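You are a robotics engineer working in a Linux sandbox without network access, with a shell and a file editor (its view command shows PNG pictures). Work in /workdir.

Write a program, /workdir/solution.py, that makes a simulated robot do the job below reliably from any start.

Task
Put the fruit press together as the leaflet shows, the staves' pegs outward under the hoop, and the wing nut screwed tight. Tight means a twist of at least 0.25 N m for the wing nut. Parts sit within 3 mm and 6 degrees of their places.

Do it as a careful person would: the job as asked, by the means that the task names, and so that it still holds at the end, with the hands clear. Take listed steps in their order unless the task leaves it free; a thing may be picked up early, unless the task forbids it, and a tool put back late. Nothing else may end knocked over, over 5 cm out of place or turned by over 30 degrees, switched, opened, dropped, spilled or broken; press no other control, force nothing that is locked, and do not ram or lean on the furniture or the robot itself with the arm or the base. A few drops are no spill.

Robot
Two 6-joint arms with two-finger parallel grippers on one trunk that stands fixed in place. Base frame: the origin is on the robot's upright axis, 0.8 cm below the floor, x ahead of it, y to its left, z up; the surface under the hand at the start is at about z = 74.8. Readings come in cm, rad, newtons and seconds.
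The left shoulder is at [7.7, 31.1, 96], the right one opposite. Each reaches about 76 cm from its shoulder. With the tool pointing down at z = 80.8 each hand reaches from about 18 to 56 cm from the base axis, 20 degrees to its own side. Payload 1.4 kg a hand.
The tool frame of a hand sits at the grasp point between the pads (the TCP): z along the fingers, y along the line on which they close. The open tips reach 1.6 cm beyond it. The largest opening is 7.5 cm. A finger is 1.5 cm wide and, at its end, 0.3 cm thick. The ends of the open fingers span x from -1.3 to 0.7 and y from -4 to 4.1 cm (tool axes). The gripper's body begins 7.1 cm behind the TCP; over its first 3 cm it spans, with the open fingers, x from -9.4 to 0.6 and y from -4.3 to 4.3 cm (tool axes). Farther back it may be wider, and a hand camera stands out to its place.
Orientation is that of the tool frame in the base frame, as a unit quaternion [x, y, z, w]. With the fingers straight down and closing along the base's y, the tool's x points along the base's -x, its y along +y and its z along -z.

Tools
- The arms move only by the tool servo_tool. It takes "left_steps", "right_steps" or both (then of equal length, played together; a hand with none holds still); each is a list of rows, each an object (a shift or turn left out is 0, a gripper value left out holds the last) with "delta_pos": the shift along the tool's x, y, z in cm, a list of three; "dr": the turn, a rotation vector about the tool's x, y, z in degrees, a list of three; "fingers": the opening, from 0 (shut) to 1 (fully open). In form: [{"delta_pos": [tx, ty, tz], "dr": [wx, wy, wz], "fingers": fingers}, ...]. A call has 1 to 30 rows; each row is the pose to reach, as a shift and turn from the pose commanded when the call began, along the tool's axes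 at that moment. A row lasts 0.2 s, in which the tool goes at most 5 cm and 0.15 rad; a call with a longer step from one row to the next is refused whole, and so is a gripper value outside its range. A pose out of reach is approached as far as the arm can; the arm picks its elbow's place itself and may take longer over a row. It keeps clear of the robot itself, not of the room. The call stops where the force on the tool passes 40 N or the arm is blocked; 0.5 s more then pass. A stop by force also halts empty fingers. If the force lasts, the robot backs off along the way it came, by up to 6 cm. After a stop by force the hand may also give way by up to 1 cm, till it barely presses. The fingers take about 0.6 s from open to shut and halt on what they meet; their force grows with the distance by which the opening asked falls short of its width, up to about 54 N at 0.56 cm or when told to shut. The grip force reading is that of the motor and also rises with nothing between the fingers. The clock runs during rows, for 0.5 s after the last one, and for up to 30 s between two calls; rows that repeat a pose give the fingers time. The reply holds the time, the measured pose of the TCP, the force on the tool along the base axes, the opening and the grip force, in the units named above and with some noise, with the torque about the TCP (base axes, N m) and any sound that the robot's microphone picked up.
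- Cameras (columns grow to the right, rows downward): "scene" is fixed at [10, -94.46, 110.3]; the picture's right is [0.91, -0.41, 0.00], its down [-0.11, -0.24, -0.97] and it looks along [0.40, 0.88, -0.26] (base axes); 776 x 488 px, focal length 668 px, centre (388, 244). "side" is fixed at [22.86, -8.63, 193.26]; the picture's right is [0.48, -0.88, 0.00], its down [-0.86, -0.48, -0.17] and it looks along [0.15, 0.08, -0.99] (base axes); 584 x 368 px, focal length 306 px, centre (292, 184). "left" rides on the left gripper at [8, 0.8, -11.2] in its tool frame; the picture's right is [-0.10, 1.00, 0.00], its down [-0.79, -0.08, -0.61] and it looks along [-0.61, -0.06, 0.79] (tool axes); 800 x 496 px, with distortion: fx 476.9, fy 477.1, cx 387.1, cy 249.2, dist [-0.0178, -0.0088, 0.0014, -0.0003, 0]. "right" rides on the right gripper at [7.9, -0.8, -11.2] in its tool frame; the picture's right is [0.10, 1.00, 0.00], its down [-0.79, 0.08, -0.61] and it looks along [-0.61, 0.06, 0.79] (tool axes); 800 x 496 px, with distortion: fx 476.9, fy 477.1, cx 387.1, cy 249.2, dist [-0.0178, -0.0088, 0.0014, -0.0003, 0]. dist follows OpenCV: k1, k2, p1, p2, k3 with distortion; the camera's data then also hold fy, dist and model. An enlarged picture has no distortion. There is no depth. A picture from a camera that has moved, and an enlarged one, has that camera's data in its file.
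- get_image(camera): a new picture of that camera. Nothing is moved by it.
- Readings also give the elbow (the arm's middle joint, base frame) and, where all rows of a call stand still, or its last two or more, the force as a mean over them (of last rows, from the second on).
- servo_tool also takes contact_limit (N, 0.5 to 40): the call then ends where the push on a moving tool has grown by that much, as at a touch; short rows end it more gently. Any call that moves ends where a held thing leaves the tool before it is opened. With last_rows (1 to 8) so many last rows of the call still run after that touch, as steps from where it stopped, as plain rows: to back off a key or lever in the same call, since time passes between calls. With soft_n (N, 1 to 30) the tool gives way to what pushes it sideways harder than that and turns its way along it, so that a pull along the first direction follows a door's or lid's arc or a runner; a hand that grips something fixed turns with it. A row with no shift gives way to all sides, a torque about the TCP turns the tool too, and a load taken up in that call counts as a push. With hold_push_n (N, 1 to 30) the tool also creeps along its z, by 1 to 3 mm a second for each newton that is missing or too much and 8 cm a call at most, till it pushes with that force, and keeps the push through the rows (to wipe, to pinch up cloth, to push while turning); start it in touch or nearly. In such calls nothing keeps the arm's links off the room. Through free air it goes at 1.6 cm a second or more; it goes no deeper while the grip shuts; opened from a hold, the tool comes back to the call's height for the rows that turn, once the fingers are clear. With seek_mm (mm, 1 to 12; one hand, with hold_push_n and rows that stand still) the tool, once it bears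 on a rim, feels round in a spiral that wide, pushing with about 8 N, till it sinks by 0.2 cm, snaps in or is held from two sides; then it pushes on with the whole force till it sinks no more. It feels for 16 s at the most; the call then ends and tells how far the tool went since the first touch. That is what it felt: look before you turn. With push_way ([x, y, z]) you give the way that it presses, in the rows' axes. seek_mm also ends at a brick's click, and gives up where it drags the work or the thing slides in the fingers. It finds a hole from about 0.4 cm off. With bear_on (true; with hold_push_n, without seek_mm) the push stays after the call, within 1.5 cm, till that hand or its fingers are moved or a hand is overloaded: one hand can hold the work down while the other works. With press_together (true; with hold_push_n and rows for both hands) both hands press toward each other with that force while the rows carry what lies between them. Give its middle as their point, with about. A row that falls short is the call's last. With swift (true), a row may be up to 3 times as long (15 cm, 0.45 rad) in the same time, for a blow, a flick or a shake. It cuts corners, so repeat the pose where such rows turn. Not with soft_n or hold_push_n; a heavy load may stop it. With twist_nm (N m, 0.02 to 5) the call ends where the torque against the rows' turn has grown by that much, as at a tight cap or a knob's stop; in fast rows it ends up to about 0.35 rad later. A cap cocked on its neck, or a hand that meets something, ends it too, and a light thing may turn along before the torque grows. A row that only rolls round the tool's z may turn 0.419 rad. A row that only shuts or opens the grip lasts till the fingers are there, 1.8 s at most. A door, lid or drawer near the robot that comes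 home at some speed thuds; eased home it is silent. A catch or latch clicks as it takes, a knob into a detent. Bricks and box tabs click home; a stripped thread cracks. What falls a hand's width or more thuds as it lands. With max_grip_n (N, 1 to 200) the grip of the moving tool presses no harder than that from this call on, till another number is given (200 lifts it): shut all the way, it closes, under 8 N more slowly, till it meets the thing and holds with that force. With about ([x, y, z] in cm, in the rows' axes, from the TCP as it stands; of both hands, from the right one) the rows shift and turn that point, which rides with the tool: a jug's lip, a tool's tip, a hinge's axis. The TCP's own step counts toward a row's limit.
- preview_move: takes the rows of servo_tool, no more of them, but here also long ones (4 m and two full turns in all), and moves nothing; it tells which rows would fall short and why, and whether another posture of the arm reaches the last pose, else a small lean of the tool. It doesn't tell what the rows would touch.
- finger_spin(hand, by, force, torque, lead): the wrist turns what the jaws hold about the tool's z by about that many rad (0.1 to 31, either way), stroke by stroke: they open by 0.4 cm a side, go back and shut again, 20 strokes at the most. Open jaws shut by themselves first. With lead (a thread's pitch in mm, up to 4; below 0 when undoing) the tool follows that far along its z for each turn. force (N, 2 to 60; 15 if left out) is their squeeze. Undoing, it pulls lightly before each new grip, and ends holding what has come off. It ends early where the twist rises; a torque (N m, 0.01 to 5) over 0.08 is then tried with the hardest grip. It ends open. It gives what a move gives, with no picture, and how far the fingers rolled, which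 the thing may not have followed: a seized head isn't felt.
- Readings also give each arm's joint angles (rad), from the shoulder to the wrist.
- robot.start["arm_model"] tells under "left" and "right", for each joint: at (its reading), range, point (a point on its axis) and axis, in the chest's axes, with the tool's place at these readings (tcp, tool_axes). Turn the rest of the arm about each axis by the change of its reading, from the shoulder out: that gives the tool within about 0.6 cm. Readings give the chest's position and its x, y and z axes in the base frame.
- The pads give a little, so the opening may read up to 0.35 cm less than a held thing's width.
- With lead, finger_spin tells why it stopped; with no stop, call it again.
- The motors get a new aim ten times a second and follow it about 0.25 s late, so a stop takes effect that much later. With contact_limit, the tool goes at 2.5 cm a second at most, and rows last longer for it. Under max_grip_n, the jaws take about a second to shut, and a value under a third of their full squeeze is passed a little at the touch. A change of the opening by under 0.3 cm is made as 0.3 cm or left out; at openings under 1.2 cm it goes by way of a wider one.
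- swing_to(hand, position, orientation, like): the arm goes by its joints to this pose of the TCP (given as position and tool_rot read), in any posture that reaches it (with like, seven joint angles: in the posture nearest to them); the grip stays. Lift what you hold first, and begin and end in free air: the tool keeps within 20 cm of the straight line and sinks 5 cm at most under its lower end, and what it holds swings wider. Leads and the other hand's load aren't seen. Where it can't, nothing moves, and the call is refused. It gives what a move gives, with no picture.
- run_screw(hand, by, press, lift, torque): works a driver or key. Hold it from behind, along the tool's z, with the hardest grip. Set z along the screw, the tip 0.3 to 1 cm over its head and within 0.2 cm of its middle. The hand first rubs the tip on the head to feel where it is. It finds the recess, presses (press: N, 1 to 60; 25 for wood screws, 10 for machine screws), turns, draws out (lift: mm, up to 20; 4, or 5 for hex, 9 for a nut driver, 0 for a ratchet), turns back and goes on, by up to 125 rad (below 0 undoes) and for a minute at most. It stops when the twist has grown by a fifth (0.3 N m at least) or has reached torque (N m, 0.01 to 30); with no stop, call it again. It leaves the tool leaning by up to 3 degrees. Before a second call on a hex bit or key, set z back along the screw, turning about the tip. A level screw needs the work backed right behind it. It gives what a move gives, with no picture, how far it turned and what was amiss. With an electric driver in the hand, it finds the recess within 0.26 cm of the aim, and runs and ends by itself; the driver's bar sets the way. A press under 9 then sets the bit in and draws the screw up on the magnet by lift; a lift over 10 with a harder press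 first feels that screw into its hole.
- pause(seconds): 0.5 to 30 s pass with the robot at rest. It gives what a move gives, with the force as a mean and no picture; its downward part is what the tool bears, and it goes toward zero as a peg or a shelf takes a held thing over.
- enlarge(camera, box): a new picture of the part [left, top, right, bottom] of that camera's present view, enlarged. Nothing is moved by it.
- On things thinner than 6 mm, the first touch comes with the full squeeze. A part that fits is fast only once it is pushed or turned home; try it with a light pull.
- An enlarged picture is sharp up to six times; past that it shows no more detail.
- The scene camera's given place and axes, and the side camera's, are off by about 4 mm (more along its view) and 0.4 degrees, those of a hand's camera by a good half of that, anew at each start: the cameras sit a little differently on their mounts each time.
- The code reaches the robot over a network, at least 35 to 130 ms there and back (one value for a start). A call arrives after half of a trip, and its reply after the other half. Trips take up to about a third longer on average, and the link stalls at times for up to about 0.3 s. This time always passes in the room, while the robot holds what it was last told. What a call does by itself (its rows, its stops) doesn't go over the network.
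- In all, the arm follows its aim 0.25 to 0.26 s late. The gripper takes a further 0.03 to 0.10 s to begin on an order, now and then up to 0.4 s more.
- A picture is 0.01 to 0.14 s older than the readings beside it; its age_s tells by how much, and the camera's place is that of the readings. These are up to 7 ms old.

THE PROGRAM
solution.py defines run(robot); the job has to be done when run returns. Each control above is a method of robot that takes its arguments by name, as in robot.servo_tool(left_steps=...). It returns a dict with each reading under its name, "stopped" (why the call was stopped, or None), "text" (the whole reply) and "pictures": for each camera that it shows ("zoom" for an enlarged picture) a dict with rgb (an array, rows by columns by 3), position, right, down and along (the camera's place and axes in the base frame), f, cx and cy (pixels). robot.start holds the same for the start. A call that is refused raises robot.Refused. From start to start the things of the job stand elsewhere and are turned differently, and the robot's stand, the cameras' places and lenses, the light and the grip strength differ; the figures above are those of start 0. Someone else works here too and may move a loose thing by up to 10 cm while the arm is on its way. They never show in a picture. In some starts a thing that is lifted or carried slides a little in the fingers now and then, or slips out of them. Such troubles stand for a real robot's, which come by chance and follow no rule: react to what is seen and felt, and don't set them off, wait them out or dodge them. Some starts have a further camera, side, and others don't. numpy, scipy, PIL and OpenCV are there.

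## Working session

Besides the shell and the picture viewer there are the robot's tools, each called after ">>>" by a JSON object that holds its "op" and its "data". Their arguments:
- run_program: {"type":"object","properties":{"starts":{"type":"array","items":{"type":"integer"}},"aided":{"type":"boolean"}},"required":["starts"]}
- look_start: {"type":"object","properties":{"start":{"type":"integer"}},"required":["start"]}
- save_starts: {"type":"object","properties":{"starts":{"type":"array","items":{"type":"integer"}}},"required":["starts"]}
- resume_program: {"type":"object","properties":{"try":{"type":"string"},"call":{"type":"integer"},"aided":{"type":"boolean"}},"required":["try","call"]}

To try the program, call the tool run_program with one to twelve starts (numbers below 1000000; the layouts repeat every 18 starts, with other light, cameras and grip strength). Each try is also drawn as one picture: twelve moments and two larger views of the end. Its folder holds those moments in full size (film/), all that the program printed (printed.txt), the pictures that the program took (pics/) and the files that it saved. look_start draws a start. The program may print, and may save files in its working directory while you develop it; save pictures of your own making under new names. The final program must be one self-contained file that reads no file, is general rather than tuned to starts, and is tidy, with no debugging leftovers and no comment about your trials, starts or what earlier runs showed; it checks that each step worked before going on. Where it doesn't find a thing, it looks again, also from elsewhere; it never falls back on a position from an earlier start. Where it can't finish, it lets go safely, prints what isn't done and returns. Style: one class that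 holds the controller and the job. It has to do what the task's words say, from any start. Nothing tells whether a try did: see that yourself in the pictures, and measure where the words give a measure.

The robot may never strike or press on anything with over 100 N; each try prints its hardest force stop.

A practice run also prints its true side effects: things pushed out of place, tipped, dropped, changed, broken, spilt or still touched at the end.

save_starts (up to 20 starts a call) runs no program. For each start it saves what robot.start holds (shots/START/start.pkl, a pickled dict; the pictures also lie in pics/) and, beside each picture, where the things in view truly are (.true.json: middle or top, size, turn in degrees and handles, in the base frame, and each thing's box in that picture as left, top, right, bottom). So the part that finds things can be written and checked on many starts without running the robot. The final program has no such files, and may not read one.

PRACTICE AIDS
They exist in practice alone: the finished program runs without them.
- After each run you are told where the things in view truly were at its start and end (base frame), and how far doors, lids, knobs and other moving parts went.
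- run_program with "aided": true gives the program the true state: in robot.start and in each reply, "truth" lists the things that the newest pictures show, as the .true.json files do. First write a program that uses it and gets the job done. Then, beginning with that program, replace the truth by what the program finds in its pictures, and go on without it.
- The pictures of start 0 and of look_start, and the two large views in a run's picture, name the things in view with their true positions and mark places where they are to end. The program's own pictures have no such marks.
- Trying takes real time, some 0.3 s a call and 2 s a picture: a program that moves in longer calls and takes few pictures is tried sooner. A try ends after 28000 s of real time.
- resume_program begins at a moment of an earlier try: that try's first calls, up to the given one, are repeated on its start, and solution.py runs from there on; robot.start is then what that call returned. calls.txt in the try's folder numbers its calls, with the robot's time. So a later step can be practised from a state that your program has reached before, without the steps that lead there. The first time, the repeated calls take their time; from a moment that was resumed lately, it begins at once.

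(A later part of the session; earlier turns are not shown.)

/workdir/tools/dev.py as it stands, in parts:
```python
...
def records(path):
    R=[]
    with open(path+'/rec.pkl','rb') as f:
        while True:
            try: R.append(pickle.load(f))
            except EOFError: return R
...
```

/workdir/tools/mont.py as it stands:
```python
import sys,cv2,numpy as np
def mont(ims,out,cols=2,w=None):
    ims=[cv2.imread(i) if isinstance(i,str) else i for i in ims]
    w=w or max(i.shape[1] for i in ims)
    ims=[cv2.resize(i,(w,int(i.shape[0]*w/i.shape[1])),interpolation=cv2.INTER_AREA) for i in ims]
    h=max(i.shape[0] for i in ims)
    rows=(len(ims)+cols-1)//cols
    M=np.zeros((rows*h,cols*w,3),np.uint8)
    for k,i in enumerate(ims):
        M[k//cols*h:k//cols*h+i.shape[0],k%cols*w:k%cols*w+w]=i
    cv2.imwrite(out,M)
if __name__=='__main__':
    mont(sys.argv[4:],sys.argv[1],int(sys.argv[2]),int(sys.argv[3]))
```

```bash
cd /workdir; grep -n -v -E "follow|route|fits|settle" runs/024_start79/log.txt | awk -F'[][|]' '$2>780' | cut -c1-220 | head -150
```

```text
1046:[785|495|249]   gripped 1.36 1.4 55.0
1048:[787|496|249]   down 0 [ 0.05  0.18  0.48  0.49 -0.85  0.25] [-8.5, -5.2, -0.2]
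1050:[789|497|249]   down 3 [-0.06 -0.07 -0.03  0.24 -0.04 -0.23] [1.4, 0.6, 6.1]
1055:[794|503|252]   watch hoop [[0.82, 0.1], [0.76, 0.43], [0.63, 0.44]]
1056:[794|503|252] CHECKPOINT before disc 503
1057:[794|503|252] plan disc 6.6 [('r', [61.0, -35.0], 20, 5.4), ('r', [39.0, -8.0], 20, 5.4)]
1061:[799|505|253]   watch disc [[0.82, 0.7]]
1069:[808|510|253]   gripped 5.21 5.4 54.7
1072:[810|512|254]   watch disc [[0.9, 0.5]]
1073:[810|512|254]   in hand [ 0.05 -0.    0.01 -0.01 -0.44  0.05]
1077:[814|514|255]   watch disc [[0.82, 0.47]]
1078:[814|514|255]   in hand [-0.33 -0.    0.16  0.12 -0.8  -0.  ]
1083:[816|518|258]   watch disc [[0.9, 0.45], [0.82, 0.39], [0.91, 0.44]]
1093:[826|523|258]   try 0 aim [0. 0.] hover [0.02 0.02 3.55] -> [-0.04  0.01  2.    0.05 -0.02  0.07] [-1.1, 1.2, 0.1]
1095:[828|524|258]   down 0 [-0.06 -0.   -0.03 -0.06 -0.15 -0.09] [-0.4, 0.1, 4.0]
1100:[833|530|261]   watch disc [[0.77, 0.66], [0.84, 0.65], [0.83, 0.59]]
1101:[833|530|261]   LEFT disc [-0.05 -0.01  0.   -0.05  0.1  -0.28]
1102:[833|530|261] CHECKPOINT before nut 530
1103:[833|530|261] nut [  21.19  -13.38    1.51   -0.26   -0.5  -170.06] False
1104:[833|530|261] plan wing nut 5.8 [('r', [61.0, -21.0], 30, 2.8), ('r', [39.0, -8.0], 30, 2.8)]
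1108:[837|532|262]   watch wing nut [[0.5, 0.45]]
1109:[837|532|262]   refit wing nut 0.5 0.6 [-0.2  0.   0.1  0.4 -0.2 -0. ]
1113:[841|534|263]   gripped 2.64 2.8 54.8
1116:[843|536|264]   watch wing nut [[0.62, 0.32]]
1117:[843|536|264]   refit wing nut 0.62 0.69 [ 0.  -0.1 -0.   0.3 -0.1  0.3]
1119:[843|536|265]   in hand [ 0.35 -0.04  0.1  -0.42  0.68 -0.11]
1123:[847|538|266]   watch wing nut [[0.62, 0.32]]
1124:[847|538|266]   refit wing nut 0.62 0.67 [ 0.1 -0.  -0.1  0.2  0.   0.3]
1126:[847|538|267]   in hand [ 0.44 -0.04  0.36 -0.54  0.13 -0.12]
1131:[854|543|270]   watch wing nut [[0.66, 0.33], [0.69, 0.25], [0.67, 0.25]]
1141:[863|548|270]   try 0 aim [0. 0.] hover [-0.08  0.03  1.06] -> [-0.01  0.03 -0.02  0.06  0.11  0.09] [0.1, 0.3, 3.3]
1143:[865|549|270]   down 0 [ 0.01 -0.02 -0.03  0.03  0.22  0.02] [1.1, 0.6, 6.2]
1145:[869|550|270]   stroke 0.8 [-0.03  0.06 15.68  0.18  0.12 44.52] J6 0.19 [-4.4, -3.9, -0.4] [0.04, -0.21, 0.11] 2.64
1150:[874|556|273]   watch wing nut [[0.67, 0.39], [0.76, 0.48], [0.66, 0.46]]
1151:[874|556|273] nut [-0.01  0.   15.73  0.29  0.26 44.6 ] False
1155:[878|558|274]   watch wing nut [[0.64, 0.48]]
1160:[883|561|274]   gripped 2.64 2.8 55.2
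1162:[889|563|274]   stroke 2.5 [  0.06  -0.1   15.71   0.1   -1.2  -97.28] J6 1.79 [7.6, 3.6, 0.4] [-0.39, -0.03, 0.09] 2.64
1167:[894|569|277]   watch wing nut [[0.7, 0.48], [0.72, 0.44], [0.68, 0.37]]
1168:[894|569|277] nut [ -0.01   0.01  15.66  -0.42   0.96 -96.17] False
1172:[901|572|278]   watch wing nut [[0.62, 0.49]]
1175:[906|574|278]   gripped 2.64 2.8 55.6
1177:[914|576|278]   stroke 3.1 [ 0.02  0.02 15.76 -0.96 -0.15 85.73] J6 1.72 [5.2, 2.9, 1.5] [-0.14, -0.05, 0.15] 2.64
1182:[918|582|281]   watch wing nut [[0.7, 0.48], [0.71, 0.43], [0.66, 0.37]]
1183:[918|582|281] nut [-0.01  0.02 15.57  0.86  0.12 86.8 ] False
1187:[926|585|282]   watch wing nut [[0.61, 0.49]]
1188:[926|585|282]   refit wing nut 0.61 0.65 [ 0.  -0.  -0.1 -1.2 -1.   0.3]
1191:[931|587|282]   gripped 2.64 2.8 54.7
1193:[938|589|282]   stroke 3.14 [  0.03   0.04  15.68   0.27  -1.09 -92.14] J6 1.70 [5.9, 3.5, 1.6] [-0.22, -0.02, 0.12] 2.64
1198:[943|595|285]   watch wing nut [[0.69, 0.48], [0.7, 0.43], [0.64, 0.37]]
1199:[943|595|285] nut [ -0.01   0.02  15.48  -0.22   0.97 -91.42] False
1203:[950|598|286]   watch wing nut [[0.6, 0.48]]
1204:[950|598|286]   refit wing nut 0.6 0.64 [ 0.  -0.  -0.1 -1.2 -1.1  0.3]
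1207:[955|600|286]   gripped 2.64 2.8 54.9
1209:[962|602|286]   stroke 3.14 [ 0.08 -0.12 15.6  -1.11 -0.14 87.75] J6 1.68 [7.9, 3.9, 1.3] [-0.44, 0.36, 0.11] 2.64
1214:[967|608|289]   watch wing nut [[0.71, 0.49], [0.7, 0.43], [0.66, 0.37]]
1215:[967|608|289] nut [-0.01  0.02 15.39  1.    0.24 88.32] False
1219:[974|611|290]   watch wing nut [[0.6, 0.49]]
1220:[974|611|290]   refit wing nut 0.59 0.65 [ 0.  -0.  -0.1 -1.  -1.1  0.2]
1224:[979|613|291]   gripped 2.64 2.8 55.4
1226:[988|615|291]   stroke 3.14 [  0.07  -0.08  15.41  -0.02  -1.33 -90.22] J6 1.66 [6.5, 3.9, 1.6] [-0.33, 0.13, 0.09] 2.64
1231:[993|621|294]   watch wing nut [[0.73, 0.49], [0.69, 0.43], [0.64, 0.36]]
1232:[993|621|294] nut [ -0.01   0.    15.31  -0.28   0.85 -89.73] False
1236:[1000|624|295]   watch wing nut [[0.6, 0.49]]
1237:[1000|624|295]   refit wing nut 0.6 0.65 [ 0.  -0.  -0.1 -1.  -1.   0.3]
1240:[1005|626|295]   gripped 2.64 2.8 54.7
1242:[1012|628|295]   stroke 3.14 [ 0.13 -0.1  15.43 -1.13 -0.22 89.57] J6 1.65 [5.2, 2.7, 1.2] [-0.06, -0.01, 0.07] 2.64
1247:[1017|634|298]   watch wing nut [[0.71, 0.49], [0.7, 0.42], [0.67, 0.35]]
1248:[1017|634|298] nut [-0.    0.01 15.22  0.88  0.31 90.43] False
1252:[1025|637|299]   watch wing nut [[0.61, 0.5]]
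1253:[1025|637|299]   refit wing nut 0.61 0.64 [ 0.  -0.  -0.1 -0.9 -1.1  0.2]
1256:[1029|639|299]   gripped 2.64 2.8 55.4
1258:[1036|641|299]   stroke 3.14 [  0.13  -0.07  15.35  -0.09  -1.   -88.12] J6 1.62 [5.4, 1.7, 1.3] [0.07, -0.12, 0.11] 2.64
1263:[1041|647|302]   watch wing nut [[0.7, 0.49], [0.7, 0.42], [0.68, 0.37]]
1264:[1041|647|302] nut [ -0.01   0.01  15.14  -0.43   0.78 -87.28] False
1268:[1049|650|303]   watch wing nut [[0.61, 0.49]]
1269:[1049|650|303]   refit wing nut 0.61 0.65 [ 0.  -0.  -0.1 -0.8 -1.1  0.3]
1272:[1053|652|303]   gripped 2.64 2.8 54.8
1274:[1060|654|303]   stroke 3.14 [ 0.07 -0.01 15.26 -0.73 -0.29 91.57] J6 1.61 [7.2, 2.5, 0.8] [-0.06, 0.21, 0.08] 2.64
1279:[1065|660|306]   watch wing nut [[0.72, 0.5], [0.7, 0.42], [0.69, 0.37]]
1280:[1065|660|306] nut [-0.01  0.02 15.07  0.88  0.37 92.45] False
1284:[1073|663|307]   watch wing nut [[0.62, 0.5]]
1285:[1073|663|307]   refit wing nut 0.61 0.66 [ 0.  -0.   0.  -0.5 -0.8  0.2]
1288:[1077|665|307]   gripped 2.64 2.8 55.1
1290:[1085|667|307]   stroke 3.14 [  0.11   0.01  15.16   0.35  -0.61 -86.57] J6 1.59 [5.6, 1.9, 0.9] [0.08, 0.03, 0.1] 2.64
1295:[1089|673|310]   watch wing nut [[0.69, 0.5], [0.72, 0.42], [0.69, 0.37]]
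1296:[1089|673|310] nut [ -0.01   0.    14.97  -0.32   0.77 -85.9 ] False
1300:[1097|676|311]   watch wing nut [[0.61, 0.5]]
1301:[1097|676|311]   refit wing nut 0.61 0.66 [ 0.  -0.   0.  -0.6 -0.8  0.2]
1304:[1101|678|311]   gripped 2.64 2.8 55.2
1306:[1110|680|311]   stroke 3.14 [ 0.08 -0.07 15.07 -1.14  0.   93.56] J6 1.57 [6.3, 2.8, 0.3] [0.13, -0.07, 0.11] 2.64
1311:[1114|686|314]   watch wing nut [[0.73, 0.49], [0.71, 0.42], [0.67, 0.4]]
1312:[1114|686|314] nut [-0.01  0.01 14.88  0.75  0.36 94.38] False
1316:[1122|689|315]   watch wing nut [[0.62, 0.5]]
1319:[1126|691|315]   gripped 2.64 2.8 55.5
1320:[1128|692|315] STOPPED stopped in row 4 (right hand): the torque grew by the amount asked; the commanded pose is now the measured one [] [ 0.67  0.53  1.43  1.16  1.55 -1.28]
1322:[1128|692|315]   stroke 3.14 [-0.   -0.02 14.97  0.05  0.11 88.76] J6 -1.28 [1.7, -0.2, 1.1] [0.4, -0.06, -0.1] 2.64
1323:[1129|693|315]   tighten -1.282 0.019 [0.1, -0.7, 0.2] [0.28, -0.04, 0.04] 2.64
1324:[1130|694|315]   tighten -1.281 0.037 [-0.5, -1.8, -1.1] [0.22, -0.07, 0.08] 2.64
1325:[1131|695|315]   tighten -1.275 0.051 [0.2, -1.2, 1.7] [-0.03, 0.56, 0.11] 2.64
1326:[1132|696|315]   tighten -1.263 0.058 [0.5, -1.2, 0.0] [-0.24, 0.59, 0.12] 2.64
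1327:[1133|697|315]   tighten -1.245 0.06 [1.5, -1.9, -1.7] [-0.29, 0.69, 0.09] 2.64
1328:[1135|698|315]   tighten -1.224 0.057 [-1.7, -2.8, -2.0] [-0.39, 0.68, 0.08] 2.64
1329:[1136|699|315]   tighten -1.201 0.054 [-2.0, -4.5, -1.8] [-0.13, 0.5, 0.12] 2.64
1330:[1137|700|315]   tighten -1.189 0.061 [-0.4, -3.4, -2.5] [-0.37, 0.74, 0.07] 2.64
1331:[1138|701|315]   tighten -1.155 0.047 [-4.1, -5.3, -3.1] [-0.11, 0.57, 0.11] 2.64
1332:[1139|702|315]   tighten -1.149 0.06 [-1.3, -2.4, -2.0] [-0.27, 0.72, 0.09] 2.64
1333:[1141|703|315]   tighten -1.12 0.049 [-4.4, -5.2, -3.0] [-0.04, 0.35, 0.12] 2.64
1334:[1142|704|315]   tighten -1.11 0.058 [-1.5, -3.3, -1.6] [-0.33, 0.75, 0.09] 2.64
1335:[1143|705|315]   tighten -1.084 0.051 [-1.6, -3.5, -2.2] [-0.28, 0.72, 0.1] 2.64
1336:[1144|706|315]   tighten -1.069 0.055 [-2.5, -3.3, -2.6] [-0.25, 0.76, 0.08] 2.64
1337:[1145|707|315]   tighten -1.045 0.051 [-2.7, -3.4, -1.5] [-0.18, 0.61, 0.13] 2.64
1338:[1146|708|315]   tighten -1.03 0.054 [-2.5, -2.8, -1.5] [-0.25, 0.8, 0.13] 2.64
1339:[1148|709|315]   tighten -1.014 0.058 [-2.6, -3.7, -2.5] [-0.27, 0.79, 0.1] 2.64
1340:[1149|710|315]   tighten -0.984 0.046 [-2.2, -4.6, -1.9] [-0.16, 0.75, 0.14] 2.64
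1341:[1150|711|315]   tighten -0.976 0.057 [-2.6, -3.9, -2.5] [-0.27, 0.8, 0.11] 2.64
1342:[1151|712|315]   tighten -0.939 0.039 [-6.3, -6.4, -3.6] [0.25, -0.21, 0.13] 2.64
1343:[1152|713|315]   tighten -0.929 0.047 [-5.1, -4.8, -3.5] [0.04, 0.29, 0.09] 2.64
1344:[1153|714|315]   tighten -0.912 0.049 [-2.8, -4.4, -2.3] [-0.18, 0.74, 0.11] 2.64
1345:[1155|715|315]   tighten -0.881 0.037 [-6.1, -5.0, -4.0] [0.19, -0.15, 0.09] 2.64
1346:[1156|716|315]   tighten -0.862 0.037 [-5.3, -5.7, -4.4] [0.24, -0.1, 0.07] 2.64
1347:[1157|717|315]   tighten -0.857 0.05 [-3.4, -4.9, -3.0] [-0.07, 0.25, 0.09] 2.64
1348:[1158|718|315]   tighten -0.845 0.057 [-2.5, -3.3, -2.5] [-0.34, 0.77, 0.09] 2.64
1349:[1159|719|315]   tighten -0.814 0.045 [-4.1, -3.9, -3.7] [-0.06, 0.64, 0.1] 2.64
1350:[1160|720|315]   tighten -0.81 0.059 [-0.6, -2.3, -2.1] [-0.23, 0.8, 0.1] 2.64
1351:[1162|721|315]   tighten -0.779 0.046 [-5.4, -5.1, -4.8] [-0.03, 0.12, 0.11] 2.64
1352:[1163|722|315]   tighten -0.772 0.058 [-1.5, -2.7, -2.6] [-0.27, 0.64, 0.07] 2.64
1353:[1164|723|315]   tighten -0.732 0.037 [-4.4, -4.8, -4.2] [0.04, -0.17, 0.07] 2.64
1354:[1165|724|315]   tighten -0.73 0.053 [-1.0, -1.9, -1.3] [-0.08, 0.3, 0.08] 2.64
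1355:[1166|725|315]   tighten -0.715 0.056 [-1.4, -1.9, -1.8] [-0.19, 0.78, 0.11] 2.64
1356:[1168|726|315]   tighten -0.693 0.053 [-3.2, -3.7, -3.1] [-0.25, 0.67, 0.09] 2.64
1357:[1169|727|315]   tighten -0.664 0.043 [-6.9, -6.0, -4.4] [0.11, -0.11, 0.07] 2.64
1362:[1173|733|318]   watch wing nut [[0.66, 0.5], [0.77, 0.47], [0.65, 0.45]]
1363:[1173|733|318] nut [-0.02  0.   14.87 -0.51 -0.27 52.1 ] False
1364:[1173|733|318] swing right
1368:[1176|736|319]   watch wing nut [[0.65, 0.5]]
1371:[1180|738|319]   gripped 2.64 2.8 54.7
1373:[1197|741|319]   stroke 2.6 [  0.03   0.09  14.91  -0.08  -0.88 -94.84] J6 1.74 [3.9, 2.5, 1.7] [0.05, -0.31, 0.13] 2.64
1378:[1202|747|322]   watch wing nut [[0.72, 0.49], [0.68, 0.44], [0.71, 0.35]]
1379:[1202|747|322] nut [ -0.03   0.03  14.8   -0.38   0.56 -94.47] False
1383:[1209|750|323]   watch wing nut [[0.64, 0.49]]
1386:[1214|752|323]   gripped 2.64 2.8 54.8
1388:[1231|756|323]   stroke 3.14 [ 0.08 -0.05 14.91 -0.71 -0.11 85.68] J6 1.71 [5.5, 3.7, 0.3] [-0.27, -0.1, 0.16] 2.64
1393:[1235|762|326]   watch wing nut [[0.71, 0.49], [0.65, 0.43], [0.73, 0.38]]
1394:[1235|762|326] nut [-0.02  0.03 14.71  0.73  0.24 86.37] False
1398:[1243|765|327]   watch wing nut [[0.61, 0.49]]
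1399:[1243|765|327]   refit wing nut 0.61 0.64 [ 0.  -0.   0.  -0.7 -0.7  0.2]
1402:[1248|767|327]   gripped 2.64 2.8 55.1
1403:[1255|769|327] STOPPED stopped in row 10 (right hand): the torque grew by the amount asked; the commanded pose is now the measured one [] [ 0.58  0.66  1.24  1.25  1.57 -0.11]
1405:[1255|769|327]   stroke 3.14 [-0.64 -0.64 14.89 -1.72  1.41 17.1 ] J6 -0.11 [1.5, 0.5, 1.7] [0.18, 0.27, 0.0] 2.67
```

View /workdir/runs/024_start79/film.png

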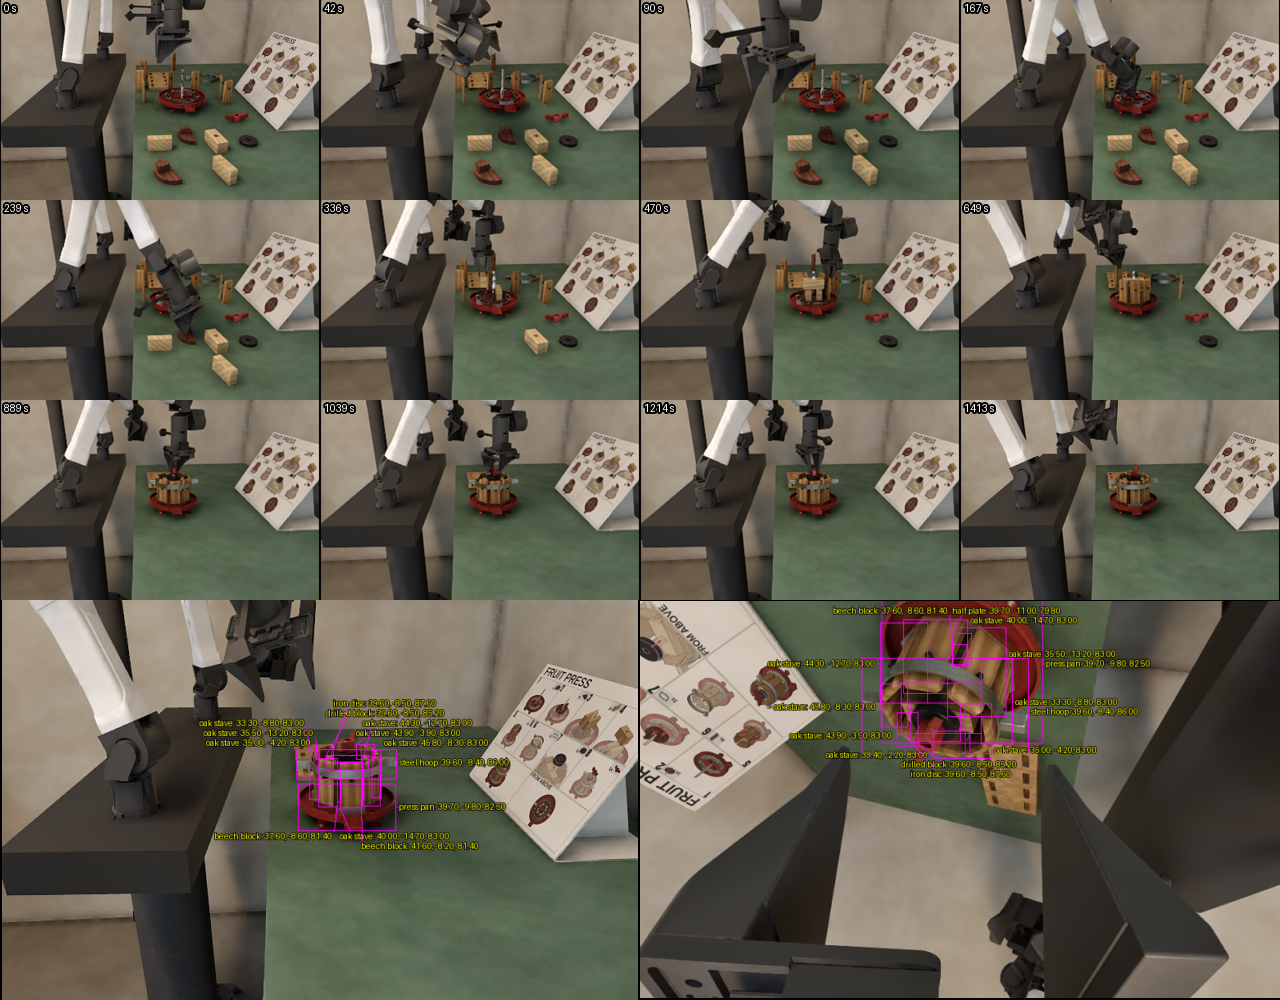

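```bash
cd /workdir && sed -n 1400,1440p runs/024_start79/log.txt | cut -c1-200; echo ------; grep -n -v -E "follow|route|fits|settle" runs/024_start82/log.txt | awk -F'[][|]' '$2>735' | cut -c1-220 | head -90
```

```text
[1246|766|327]    follow right [-1.  1.  1. -2.  1.  3.] [  5.  26.  11. -13.  15.  12.] [ 0.03 -0.02 -0.04]
[1246|766|327]    settle [ 0.02  0.   -0.03] 0.2
[1248|767|327]   gripped 2.64 2.8 55.1
[1255|769|327] STOPPED stopped in row 10 (right hand): the torque grew by the amount asked; the commanded pose is now the measured one [] [ 0.58  0.66  1.24  1.25  1.57 -0.11]
[1255|769|327]    follow right [  118.   182.  -298.   148.    17. -1819.] [  5. -29.  11. -12.  15.  11.] [-0.73 -1.26  0.41]
[1255|769|327]   stroke 3.14 [-0.64 -0.64 14.89 -1.72  1.41 17.1 ] J6 -0.11 [1.5, 0.5, 1.7] [0.18, 0.27, 0.0] 2.67
[1257|770|327]   tighten -0.108 0.017 [0.4, -0.9, 0.4] [0.04, 0.11, 0.13] 2.67
[1258|771|327]   tighten -0.108 0.035 [-0.1, -0.8, 0.5] [0.08, 0.13, 0.24] 2.67
[1259|772|327]   tighten -0.106 0.052 [-2.0, -2.3, -0.6] [0.0, 0.23, 0.37] 2.67
[1260|773|327]   tighten -0.104 0.068 [-1.1, -2.0, 0.7] [0.19, 0.22, 0.47] 2.67
[1261|774|327]   tighten -0.103 0.084 [-2.4, -1.8, 1.4] [0.22, 0.28, 0.61] 2.67
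[1262|775|327]   tighten -0.103 0.103 [-0.7, -2.2, 1.4] [0.13, 0.22, 0.87] 2.67
[1267|778|327]    follow right [ 3.  2. -2. -2.  2. -0.] [  0.  26. -27.  20.   1. -10.] [ 0.03  0.12 -0.05]
[1267|781|327]    fits [('pan', 0.62, 0.05)]
[1267|781|328]    fits [('pan', 0.67, 0.17)]
[1267|781|329]    fits [('pan', 0.62, 0.11)]
[1267|781|330]   watch wing nut [[0.18, 0.49], [0.13, 0.47], [0.18, 0.49]]
[1267|781|330]   refit wing nut 0.17 0.23 [ 0.5  0.5 -0.1 -0.5  3.4 12.4]
[1267|781|330] LOOK FOR wing nut [39. -9.  4.] 3
[1267|781|330] swing right
[1269|782|330]    route None 0.0 3.98 [4.  5.1]
[1271|783|330]    follow right [  6.   6. -13.   8.   4.  -4.] [ -0. -29.  11. -12. -15. -14.] [0.02 0.18 0.13]
[1271|784|330]    fits [('pan', 0.55, 0.12)]
[1271|784|331]    route None 0.0 5.09 [5.1 5.1]
[1275|785|331]    follow right [  0.   8. -16.   9.  -3.  -1.] [  5.  25. -26.  20.  15.  11.] [0.08 0.12 0.13]
[1275|786|331]    fits [('pan', 0.56, 0.1)]
[1275|786|332]    route None 0.0 5.09 [5.1 5.1]
[1277|787|332]    follow right [  9. -13.  -3.   3.   7.  -1.] [ -1. -30.  13. -14. -16. -13.] [-0.1   0.08  0.35]
[1277|788|332]    fits [('pan', 0.56, 0.13)]
[1277|789|333]    fits [('pan', 0.66, 0.23)]
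[1277|790|334]    fits [('pan', 0.76, 0.18)]
[1277|790|335] CHECKPOINT look 790
[1277|790|335]   guess wing nut [44.1 -1.3  1.5] -34 [ 0. -0.  1.] 0.0 -0.0
[1277|790|335]   guess wing nut [44.  39.9  1.1] 69 [-0.  0.  1.] 0.34 -0.0
[1277|790|335]   guess wing nut [45.1 42.6  1.3] -107 [-0.  0.  1.] 0.29 -0.02
[1277|790|335]   guess wing nut [44.4 40.   1.7] -104 [-0. -0.  1.] 0.23 -0.03
[1277|790|335]   guess wing nut [45.6 48.1  1.3] 97 [-0.  0.  1.] 0.25 -0.04
[1277|790|335]   guess wing nut [42.4 38.7  1.1] 51 [-0.  0.  1.] 0.2 -0.04
[1277|790|335]   guess wing nut [ 46.6 -12.    2.2] -122 [-0.  0.  1.] 0.11 -0.07
[1277|790|335]   guess wing nut [44.2 42.6  0.9] 66 [-0. -0.  1.] 0.15 -0.07
[1277|790|335]   guess wing nut [46.3 45.6  1.5] -95 [-0.  0.  1.] 0.12 -0.08
------
1034:[738|482|257]   watch stave [[0.8, 0.32], [0.86, 0.47], [0.88, 0.14]]
1035:[738|482|257]   peg 0.79 -0.15 1.94
1036:[738|482|257]   LEFT stave [ 0.05 -0.03  0.05 -0.11 -0.02 -0.13]
1037:[738|482|257] plan stave 13.3 [('l', [60.0, 7.0], 40, 1.0), ('l', [34.0, -25.0], 40, 1.0), ('r', [34.0, -25.0], 10, 1.0), ('r', [38.0, -8.0], 10, 1.0)]
1043:[747|485|258]   watch stave [[0.9, 0.34]]
1044:[747|485|258]   peg 0.3 -0.06 1.36
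1051:[754|489|258]   gripped 0.9 1.0 56.9
1054:[756|491|259]   watch stave [[0.85, 0.45]]
1055:[756|491|259]   in hand [ 0.02 -0.01  0.    0.35 -0.41  0.05]
1059:[761|493|260]   watch stave [[0.83, 0.48]]
1060:[761|493|260]   in hand [ 0.05  0.   -0.04  0.26 -0.23  0.21]
1063:[769|498|260] STOPPED None ['left hand out of reach, approached as far as the arm can: row 6 (row 6: the arm would meet the other arm; short by 0.4 cm and 0.0 rad)'] [1.1  0.99 0.95 0.49 1.59 0.01]
1066:[769|499|261]   watch stave [[0.8, 0.41]]
1067:[769|499|261]   peg 0.29 -0.13 1.43
1068:[769|499|261] plan stave 6.1 [('r', [34.0, -25.0], 10, 1.0), ('r', [38.0, -8.0], 10, 1.0)]
1069:[769|499|261] swing left
1072:[775|501|261] swing right
1076:[780|504|262]   watch stave [[0.79, 0.72]]
1077:[780|504|262]   peg 0.49 -0.16 1.65
1085:[788|509|262]   gripped 0.9 1.0 57.2
1088:[790|511|263]   watch stave [[0.86, 0.54]]
1089:[790|511|263]   in hand [-0.05  0.01  0.01 -0.11  0.2   0.2 ]
1093:[794|513|264]   watch stave [[0.89, 0.54]]
1094:[794|513|264]   in hand [-0.   -0.   -0.07 -0.15  0.12  0.07]
1099:[797|517|267]   watch stave [[0.85, 0.39], [0.88, 0.18], [0.87, 0.38]]
1109:[806|522|267]   try 0 aim [0. 0.] hover [-0.11 -0.07  1.9 ] -> [0.03 0.03 0.6  0.02 0.2  0.19] [-0.8, -0.6, 2.2]
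1111:[808|523|267]   down 0 [-0.04  0.09  0.   -0.23  0.09 -0.16] [-1.2, -0.4, 4.7]
1116:[812|529|270]   watch stave [[0.85, 0.41], [0.9, 0.17], [0.84, 0.36]]
1117:[812|529|270]   peg 1.01 0.04 1.97
1118:[812|529|270]   LEFT stave [-0.01  0.07  0.04  0.4   0.06 -0.02]
1119:[812|529|270] CHECKPOINT before hoop 529
1120:[812|529|270] plan hoop 9.1 [('l', [51.0, 22.0], 10, 1.4), ('l', [34.0, -4.0], 10, 1.4)]
1126:[819|532|271]   watch hoop [[0.63, 0.28]]
1129:[823|534|271]   gripped 1.34 1.4 57.1
1132:[825|536|272]   watch hoop [[0.79, 0.25]]
1133:[825|536|272]   in hand [ 0.    0.06  0.08  0.17 -1.06  0.05]
1137:[834|539|273]   watch hoop [[0.54, 0.27]]
1138:[834|539|273]   refit hoop 0.54 0.55 [ 0.1 -0.   0.1 -0.4  0.2 -0.1]
1139:[834|539|273]   in hand [ 0.01  0.06  0.08  0.3  -0.96  0.27]
1144:[837|543|276]   watch hoop [[0.49, 0.27], [0.7, 0.53], [0.72, 0.61]]
1154:[846|548|276]   try 0 aim [0. 0.] hover [0.07 0.07 3.33] -> [-0.03  0.07  2.31 -0.05  0.01 -0.05] [-0.6, -0.3, 2.2]
1156:[848|549|276]   down 0 [-0.01  0.02  0.76  0.33  1.27  0.48] [-1.5, 0.0, 4.7]
1158:[850|550|276]   down 3 [-0.08 -0.05  0.03 -0.14  0.95  0.41] [-2.7, -2.2, 6.4]
1163:[855|556|279]   watch hoop [[0.61, 0.17], [0.74, 0.41], [0.74, 0.44]]
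1164:[855|556|279]   LEFT hoop [ 0.03 -0.01  0.23 -0.3   1.87  0.36]
1165:[855|556|279] CHECKPOINT before disc 556
1166:[855|556|279] plan disc 5.8 [('r', [52.0, -31.0], 0, 5.4), ('r', [34.0, -4.0], 0, 5.4)]
1172:[867|560|280]   watch disc [[0.86, 0.78]]
1180:[875|565|280]   gripped 5.29 5.4 56.7
1183:[877|567|281]   watch disc [[0.91, 0.65]]
1184:[877|567|281]   in hand [ 0.03  0.    0.08 -0.24 -0.49 -0.05]
1188:[881|569|282]   watch disc [[0.84, 0.65]]
1189:[881|569|282]   in hand [ 0.03 -0.    0.08 -0.51 -0.54 -0.09]
1194:[884|573|285]   watch disc [[0.82, 0.65], [0.78, 0.33], [0.94, 0.36]]
1204:[893|578|285]   try 0 aim [0. 0.] hover [-0.02 -0.06  3.4 ] -> [ 0.02 -0.01  1.84  0.   -0.02  0.02] [-1.7, -0.6, -0.3]
1206:[895|579|285]   down 0 [ 0.04  0.02 -0.04  0.12 -0.12 -0.01] [1.1, 2.0, 4.2]
1211:[900|585|288]   watch disc [[0.78, 0.66], [0.85, 0.63], [0.87, 0.69]]
1212:[900|585|288]   LEFT disc [ 0.06  0.04  0.   -0.14 -0.11 -0.35]
1213:[900|585|288] UNDO disc for hoop
1214:[900|585|288] CHECKPOINT stuck 585
1217:[909|586|288] CHECKPOINT end 586
1218:[909|586|288] END real 944 cpu 95
```

```bash
cd /workdir && python3 tools/mont.py tmp/a.jpg 2 700 runs/024_start79/dbg/32[7-9].jpg runs/024_start79/dbg/330.jpg
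```

```text
(no output)
```

View /workdir/tmp/a.jpg

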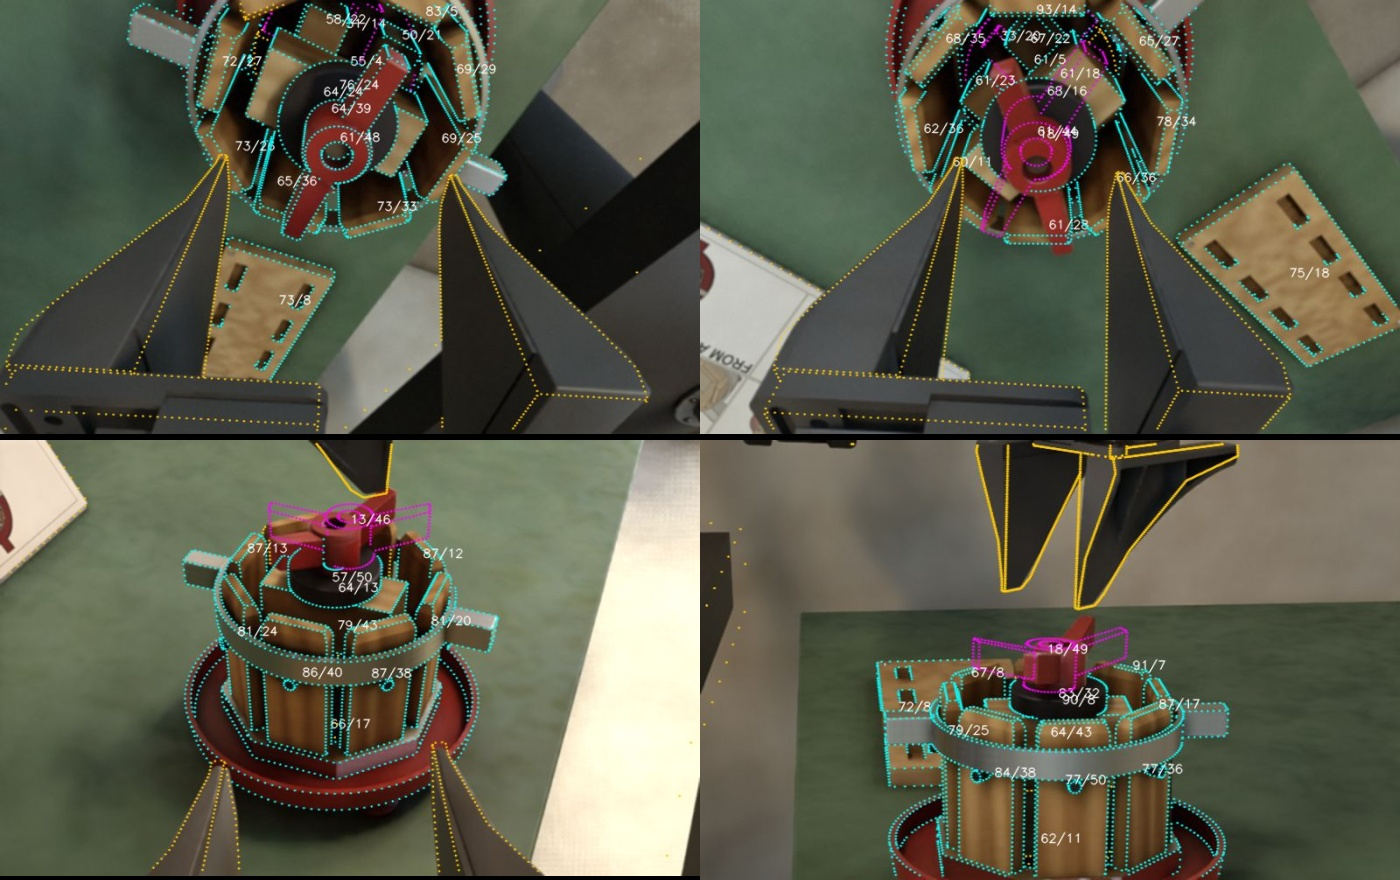

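```bash
cd /workdir && cat > tmp/t.py <<'E'
from dev import *
for n,(name,k,r) in enumerate(records('024_start79')):
    if n in range(690,694) or n in range(752,757) or n in range(766,780):
        print(n,name,{a:b for a,b in k.items() if 'steps' not in a},len(k.get('right_steps',[])))
        if name=='servo_tool': print('   ',r['t'],r['right_joint angles'],r['right_moment'],r['right_contact_force'],r['right_width'],r['stopped'], [l for l in r['text'].splitlines() if 'ound' in l or 'mean' in l])
E
./py tmp/t.py; cat src/c_parts.py
```

```text
# ---------------------------------------------------------------- the things on the table

def both(size):
    return -size, size


def rectangle(x, y, z):
    return [(x, y, z), (-x, y, z), (-x, -y, z), (x, -y, z)]


def rest_poses(shape, twins):
    """The ways in which a shape can lie on the table, upright first; its origin is its middle."""
    planes, rests = ConvexHull(shape.corners).equations, []
    for plane in sorted(planes, key=lambda plane: (plane[2] > -0.9999, -plane[3])):
        up, height = -plane[:3], -plane[3]
        steady = (planes[:, :3] @ (-up * height) + planes[:, 3]).max() < 1e-6
        if steady and all(rest[2, :3] @ twin[:3, :3] @ up < 0.97 for rest in rests for twin in twins):
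            rests.append(raised(inverse(facing((0, 0, 0), up, Y if abs(up[1]) < 0.7 else X)), height))
    return rests


def grips_for(pinches, twins):
    """All ways to hold a part: the tool's pose in its axes, the jaws' gap and a cost."""
    jaws = {}
    for (point, axis, gap, cost), twin, sign in itertools.product(pinches, twins, (-1, 1)):
        frame = twin @ facing(point, X if axis is UP else -UP, sign * axis)
        jaws[tuple(frame[:3, 1::2].round(3).flat)] = frame, gap, cost
    slants = [turn(angle, Y) @ pose(-PAD) for angle in circle(36)]
    tools = np.array([frame @ slant for frame, _, _ in jaws.values() for slant in slants])
    gaps, costs = (np.repeat([jaw[k] for jaw in jaws.values()], len(slants)) for k in (1, 2))
    return SimpleNamespace(tools=tools, gaps=gaps, costs=costs)


def make_kind(name, stuff, solids, blocks, pinches=(), twins=(), mass=0.0, spacing=0.25):
    """A kind of thing. A pinch is a point, the way that the jaws close, their gap and a cost."""
    shape, twins = make_shape(solids, spacing), np.array([np.eye(4), *twins])
    some = spread_out(shape.points, 3 * spacing)
    return SimpleNamespace(
        name=name, stuff=stuff, shape=shape, blocks=blocks, twins=twins, mass=mass,
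        grips=grips_for(pinches, twins[:4]),
        rests=rest_poses(shape, twins) if mass else [np.eye(4)], size=length(shape.corners).max(),
        outline=shape.points[some], outward=unit(shape.sides[some].sum(1)))


PAD = np.array([-0.35, 0, 0.75])
FLIPS = [turn(np.pi, axis) for axis in (X, Y, UP)]
FLOOR, SLOT_TOP, SPINDLE_TOP, PITCH = 3.0, 4.4, 15.0, 0.175
PLATE_MIDDLE = np.array([0, 2.3, 0.95])


def pan_kind():
    solids = [lathe([(9.36, 2.52), (9.6, 4.16), (9.22, 4.16), (9.1, FLOOR)], 64, RED),
              lathe([(0.6, FLOOR), (0.6, 14.82), (0.48, 14.94)], 16, STEEL),
              box(both(4.56), both(0.1), (FLOOR, 3.94), RED),
              box(both(1.65), (-12.15, -9.3), (2.52, 2.88), RED)]
    solids += [box((k * 1.36, k * 1.65), (-12.15, -9.3), (2.88, 3.91), RED) for k in (-1, 1)]
    corner = [(4.98, 1.92), (6.69, 1.92), (6.69, 2.77), (6.09, 3.37), (4.88, 2.16)]
    socket = [box(xs, both(1.92), (FLOOR, 4.35), MIRROR, STEEL) for xs in ((4.98, 5.31), (6.36, 6.69))]
    socket.append(prism(corner, FLOOR, 4.35, MIRROR, STEEL))
    solids += [placed(turn(angle), solid) for angle in circle(8) for solid in socket]
    blocks = [column(9.6, (0, FLOOR)), column(9.6, (0, 4.2), 0.4), column(7, (0, SLOT_TOP), 2),
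              column(0.6, (0, SPINDLE_TOP)), block(both(1.65), (-12.2, -9.4), (2.5, 4))]
    pinches = [(5.5 * UP, level(angle), 1.2, 0) for angle in circle(24)[:12]]
    return make_kind("pan", RED, solids, blocks, pinches, spacing=0.4)


def plate_kind():
    outline = [4.87 * level(angle)[:2] for angle in np.linspace(0.051, np.pi - 0.051, 25)]
    outline += [(-0.74, 0.25), (-0.74, 0.73), (0.74, 0.73), (0.74, 0.25)]
    handle = both(0.67), (1.36, 4.24), (1.37, 3.54)
    solids = [prism(outline, 0.03, 1.37, DARKWOOD), box(*handle, DARKWOOD)]
    blocks = [block(both(x), (0.25, y), (0, 1.4)) for x, y in ((4.8, 2.2), (4, 3.7), (2.6, 4.8))]
    blocks = np.array(blocks + [block(*handle)]) - np.r_[PLATE_MIDDLE, np.zeros(5)]
    pinches = [((0, 0.7, 2), X, 1.4, 0), ((0, 1.4, 2), X, 1.4, 0.3), ((0, 0.5, 2), Y, 2.9, 1)]
    return make_kind("half plate", DARKWOOD, [placed(pose(-PLATE_MIDDLE), s) for s in solids],
                     blocks, pinches, mass=0.04)


def beech_kind():
    pinches = [((0, 2.3, 1.3), X, 2.2, 0), ((0, 0, 1.3), X, 2.2, 0), ((0, 0, 1.1), Y, 7, 4),
               ((0.3, 0, 0), UP, 4, 0), ((0.3, 2.3, 0), UP, 4, 0.5)]
    return make_kind("beech block", BEECH, [box(both(1.07), both(3.46), both(1.94), BEECH)],
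                     [block(both(1.1), both(3.5), both(2))], pinches, FLIPS, 0.045)


def drilled_kind():
    half = [0.68 * level(angle)[:2] for angle in np.linspace(np.pi / 2, -np.pi / 2, 11)]
    half += [(0, -1.68), (3.97, -1.68), (3.97, 1.68), (0, 1.68)]
    solids = [placed(turn(angle), prism(half, -1.75, 1.75, BEECH)) for angle in circle(2)]
    pinches = [((0, 0, 0.6), Y, 3.4, 0), ((2.8, 0, 0.6), Y, 3.4, 1), ((1.8, 0.5, 0), UP, 3.6, 0)]
    return make_kind("drilled block", BEECH, solids, [block(both(4), both(1.7), both(1.8))],
                     pinches, FLIPS, 0.065)


def stave_kind():
    solids = [loft([rectangle(1.89, 0.5, -4.96), rectangle(1.89, 0.5, 4.37),
                    rectangle(1.65, 0.29, 4.92)], OAK),
              placed(pose((0, 0, 1.73), rot(X * np.pi / 2)),
                     lathe([(0.33, 0.5), (0.33, 1.32)], 12, PEG))]
    blocks = [block(both(1.9), both(0.5), both(5)), block(both(0.33), (-1.35, 0), (1.4, 2.1))]
    pinches = [((0, 0, 3.5), Y, 1, 0), ((0, 0, 3.5), X, 3.8, 1.5), ((0, 0, 0), X, 3.8, 1.5)]
    pinches += [((0, y, 1), X, 3.8, 2) for y in both(0.7)]
    return make_kind("stave", OAK, solids, blocks, pinches, mass=0.03)


def hoop_kind():
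    lugs = [((k * 6.9, k * 9.57), both(0.68), both(0.76)) for k in (-1, 1)]
    solids = [lathe([(6.68, -0.78), (7.04, -0.78), (7.04, 0.78), (6.68, 0.78)], 64, BAND, True)]
    solids += [box(*lug, BAND, STEEL) for lug in lugs]
    blocks = [column(7.04, both(0.8), 0.36)] + [block(*lug) for lug in lugs]
    pinches = [((8.4, 0, z), Y, 1.4, 2 * z) for z in (0.25, 0.6)]
    return make_kind("hoop", BAND, solids, blocks, pinches, FLIPS, 0.2, 0.35)


def disc_kind():
    profile = [(0.64, -0.56), (2.69, -0.56), (2.69, 0.45), (2.59, 0.55), (0.64, 0.55)]
    twins = [turn(angle) @ flip for angle in circle(24) for flip in (np.eye(4), FLIPS[0])]
    return make_kind("disc", BLACK, [lathe(profile, 36, BLACK, True)], [column(2.7, both(0.6))],
                     [((0, 0, z), Y, 5.4, z) for z in (0.45, 0.75)], twins[1:], 0.19, 0.2)


def nut_kind():
    wing = loft([[(x, -y, low), (x, y, low), (x, y, low + 1.5), (x, -y, low + 1.5)]
                 for x, y, low in ((1.2, 0.59, -0.9), (4.37, 0.43, -0.11))], RED)
    hub = lathe([(0.63, -1.47), (1.41, -1.47), (1.41, 0.7), (1.3, 0.86), (0.63, 0.86)], 24, RED, True)
    blocks = [column(1.4, (-1.5, 0.9)), block(both(4.4), both(0.55), (-0.9, 1.4))]
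    pinches = [((0, 0, -0.1), level(flat * DEG), 2.8, cost) for flat, cost in ((67.5, 0), (112.5, 0.8))]
    return make_kind("wing nut", RED, [hub, wing, placed(FLIPS[2], wing)], blocks,
                     pinches, FLIPS[2:], 0.12, 0.2)


def rack_kind():
    ys, zs = [-5.49, -4.09, -2.91, 2.91, 4.09, 5.49], (0, 1.32)
    xs = [-13] + [6.2 * k + x for k in (-1.5, -0.5, 0.5, 1.5) for x in both(1.98)] + [13]
    solids = [box(both(13), ys[i:i + 2], zs, BEECH) for i in (0, 2, 4)]
    solids += [box(xs[j:j + 2], ys[i:i + 2], zs, BEECH) for i in (1, 3) for j in range(0, 10, 2)]
    solids.append(box(both(12), both(4.5), (0, 0.4), BEECH))
    return make_kind("rack", BEECH, solids, [block(both(13), both(5.5), (0, 1.4))], spacing=0.6)


def leaflet_kind():
    """The leaflet's board, with its origin in the middle of its lower edge."""
    board = both(21), (0, 30), (-0.4, 0)
    kind = make_kind("leaflet", PAPER, [box(*board, PAPER)], [block(*board[:2], (-20, 0))], spacing=1)
    kind.rests = [raised(turn(60 * DEG, X), 0.4)]
    return kind


PAN, PLATE, BLOCK, DRILLED = pan_kind(), plate_kind(), beech_kind(), drilled_kind()
STAVE, HOOP, DISC, NUT = stave_kind(), hoop_kind(), disc_kind(), nut_kind()
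RACK, LEAFLET = rack_kind(), leaflet_kind()

Traceback (most recent call last):
  File "/workdir/tmp/t.py", line 2, in <module>
    for n,(name,k,r) in enumerate(records('024_start79')):
                                  ~~~~~~~^^^^^^^^^^^^^^^
  File "/workdir/tools/dev.py", line 11, in records
    with open(path+'/rec.pkl','rb') as f:
         ~~~~^^^^^^^^^^^^^^^^^^^^^^
FileNotFoundError: [Errno 2] No such file or directory: '024_start79/rec.pkl'
```

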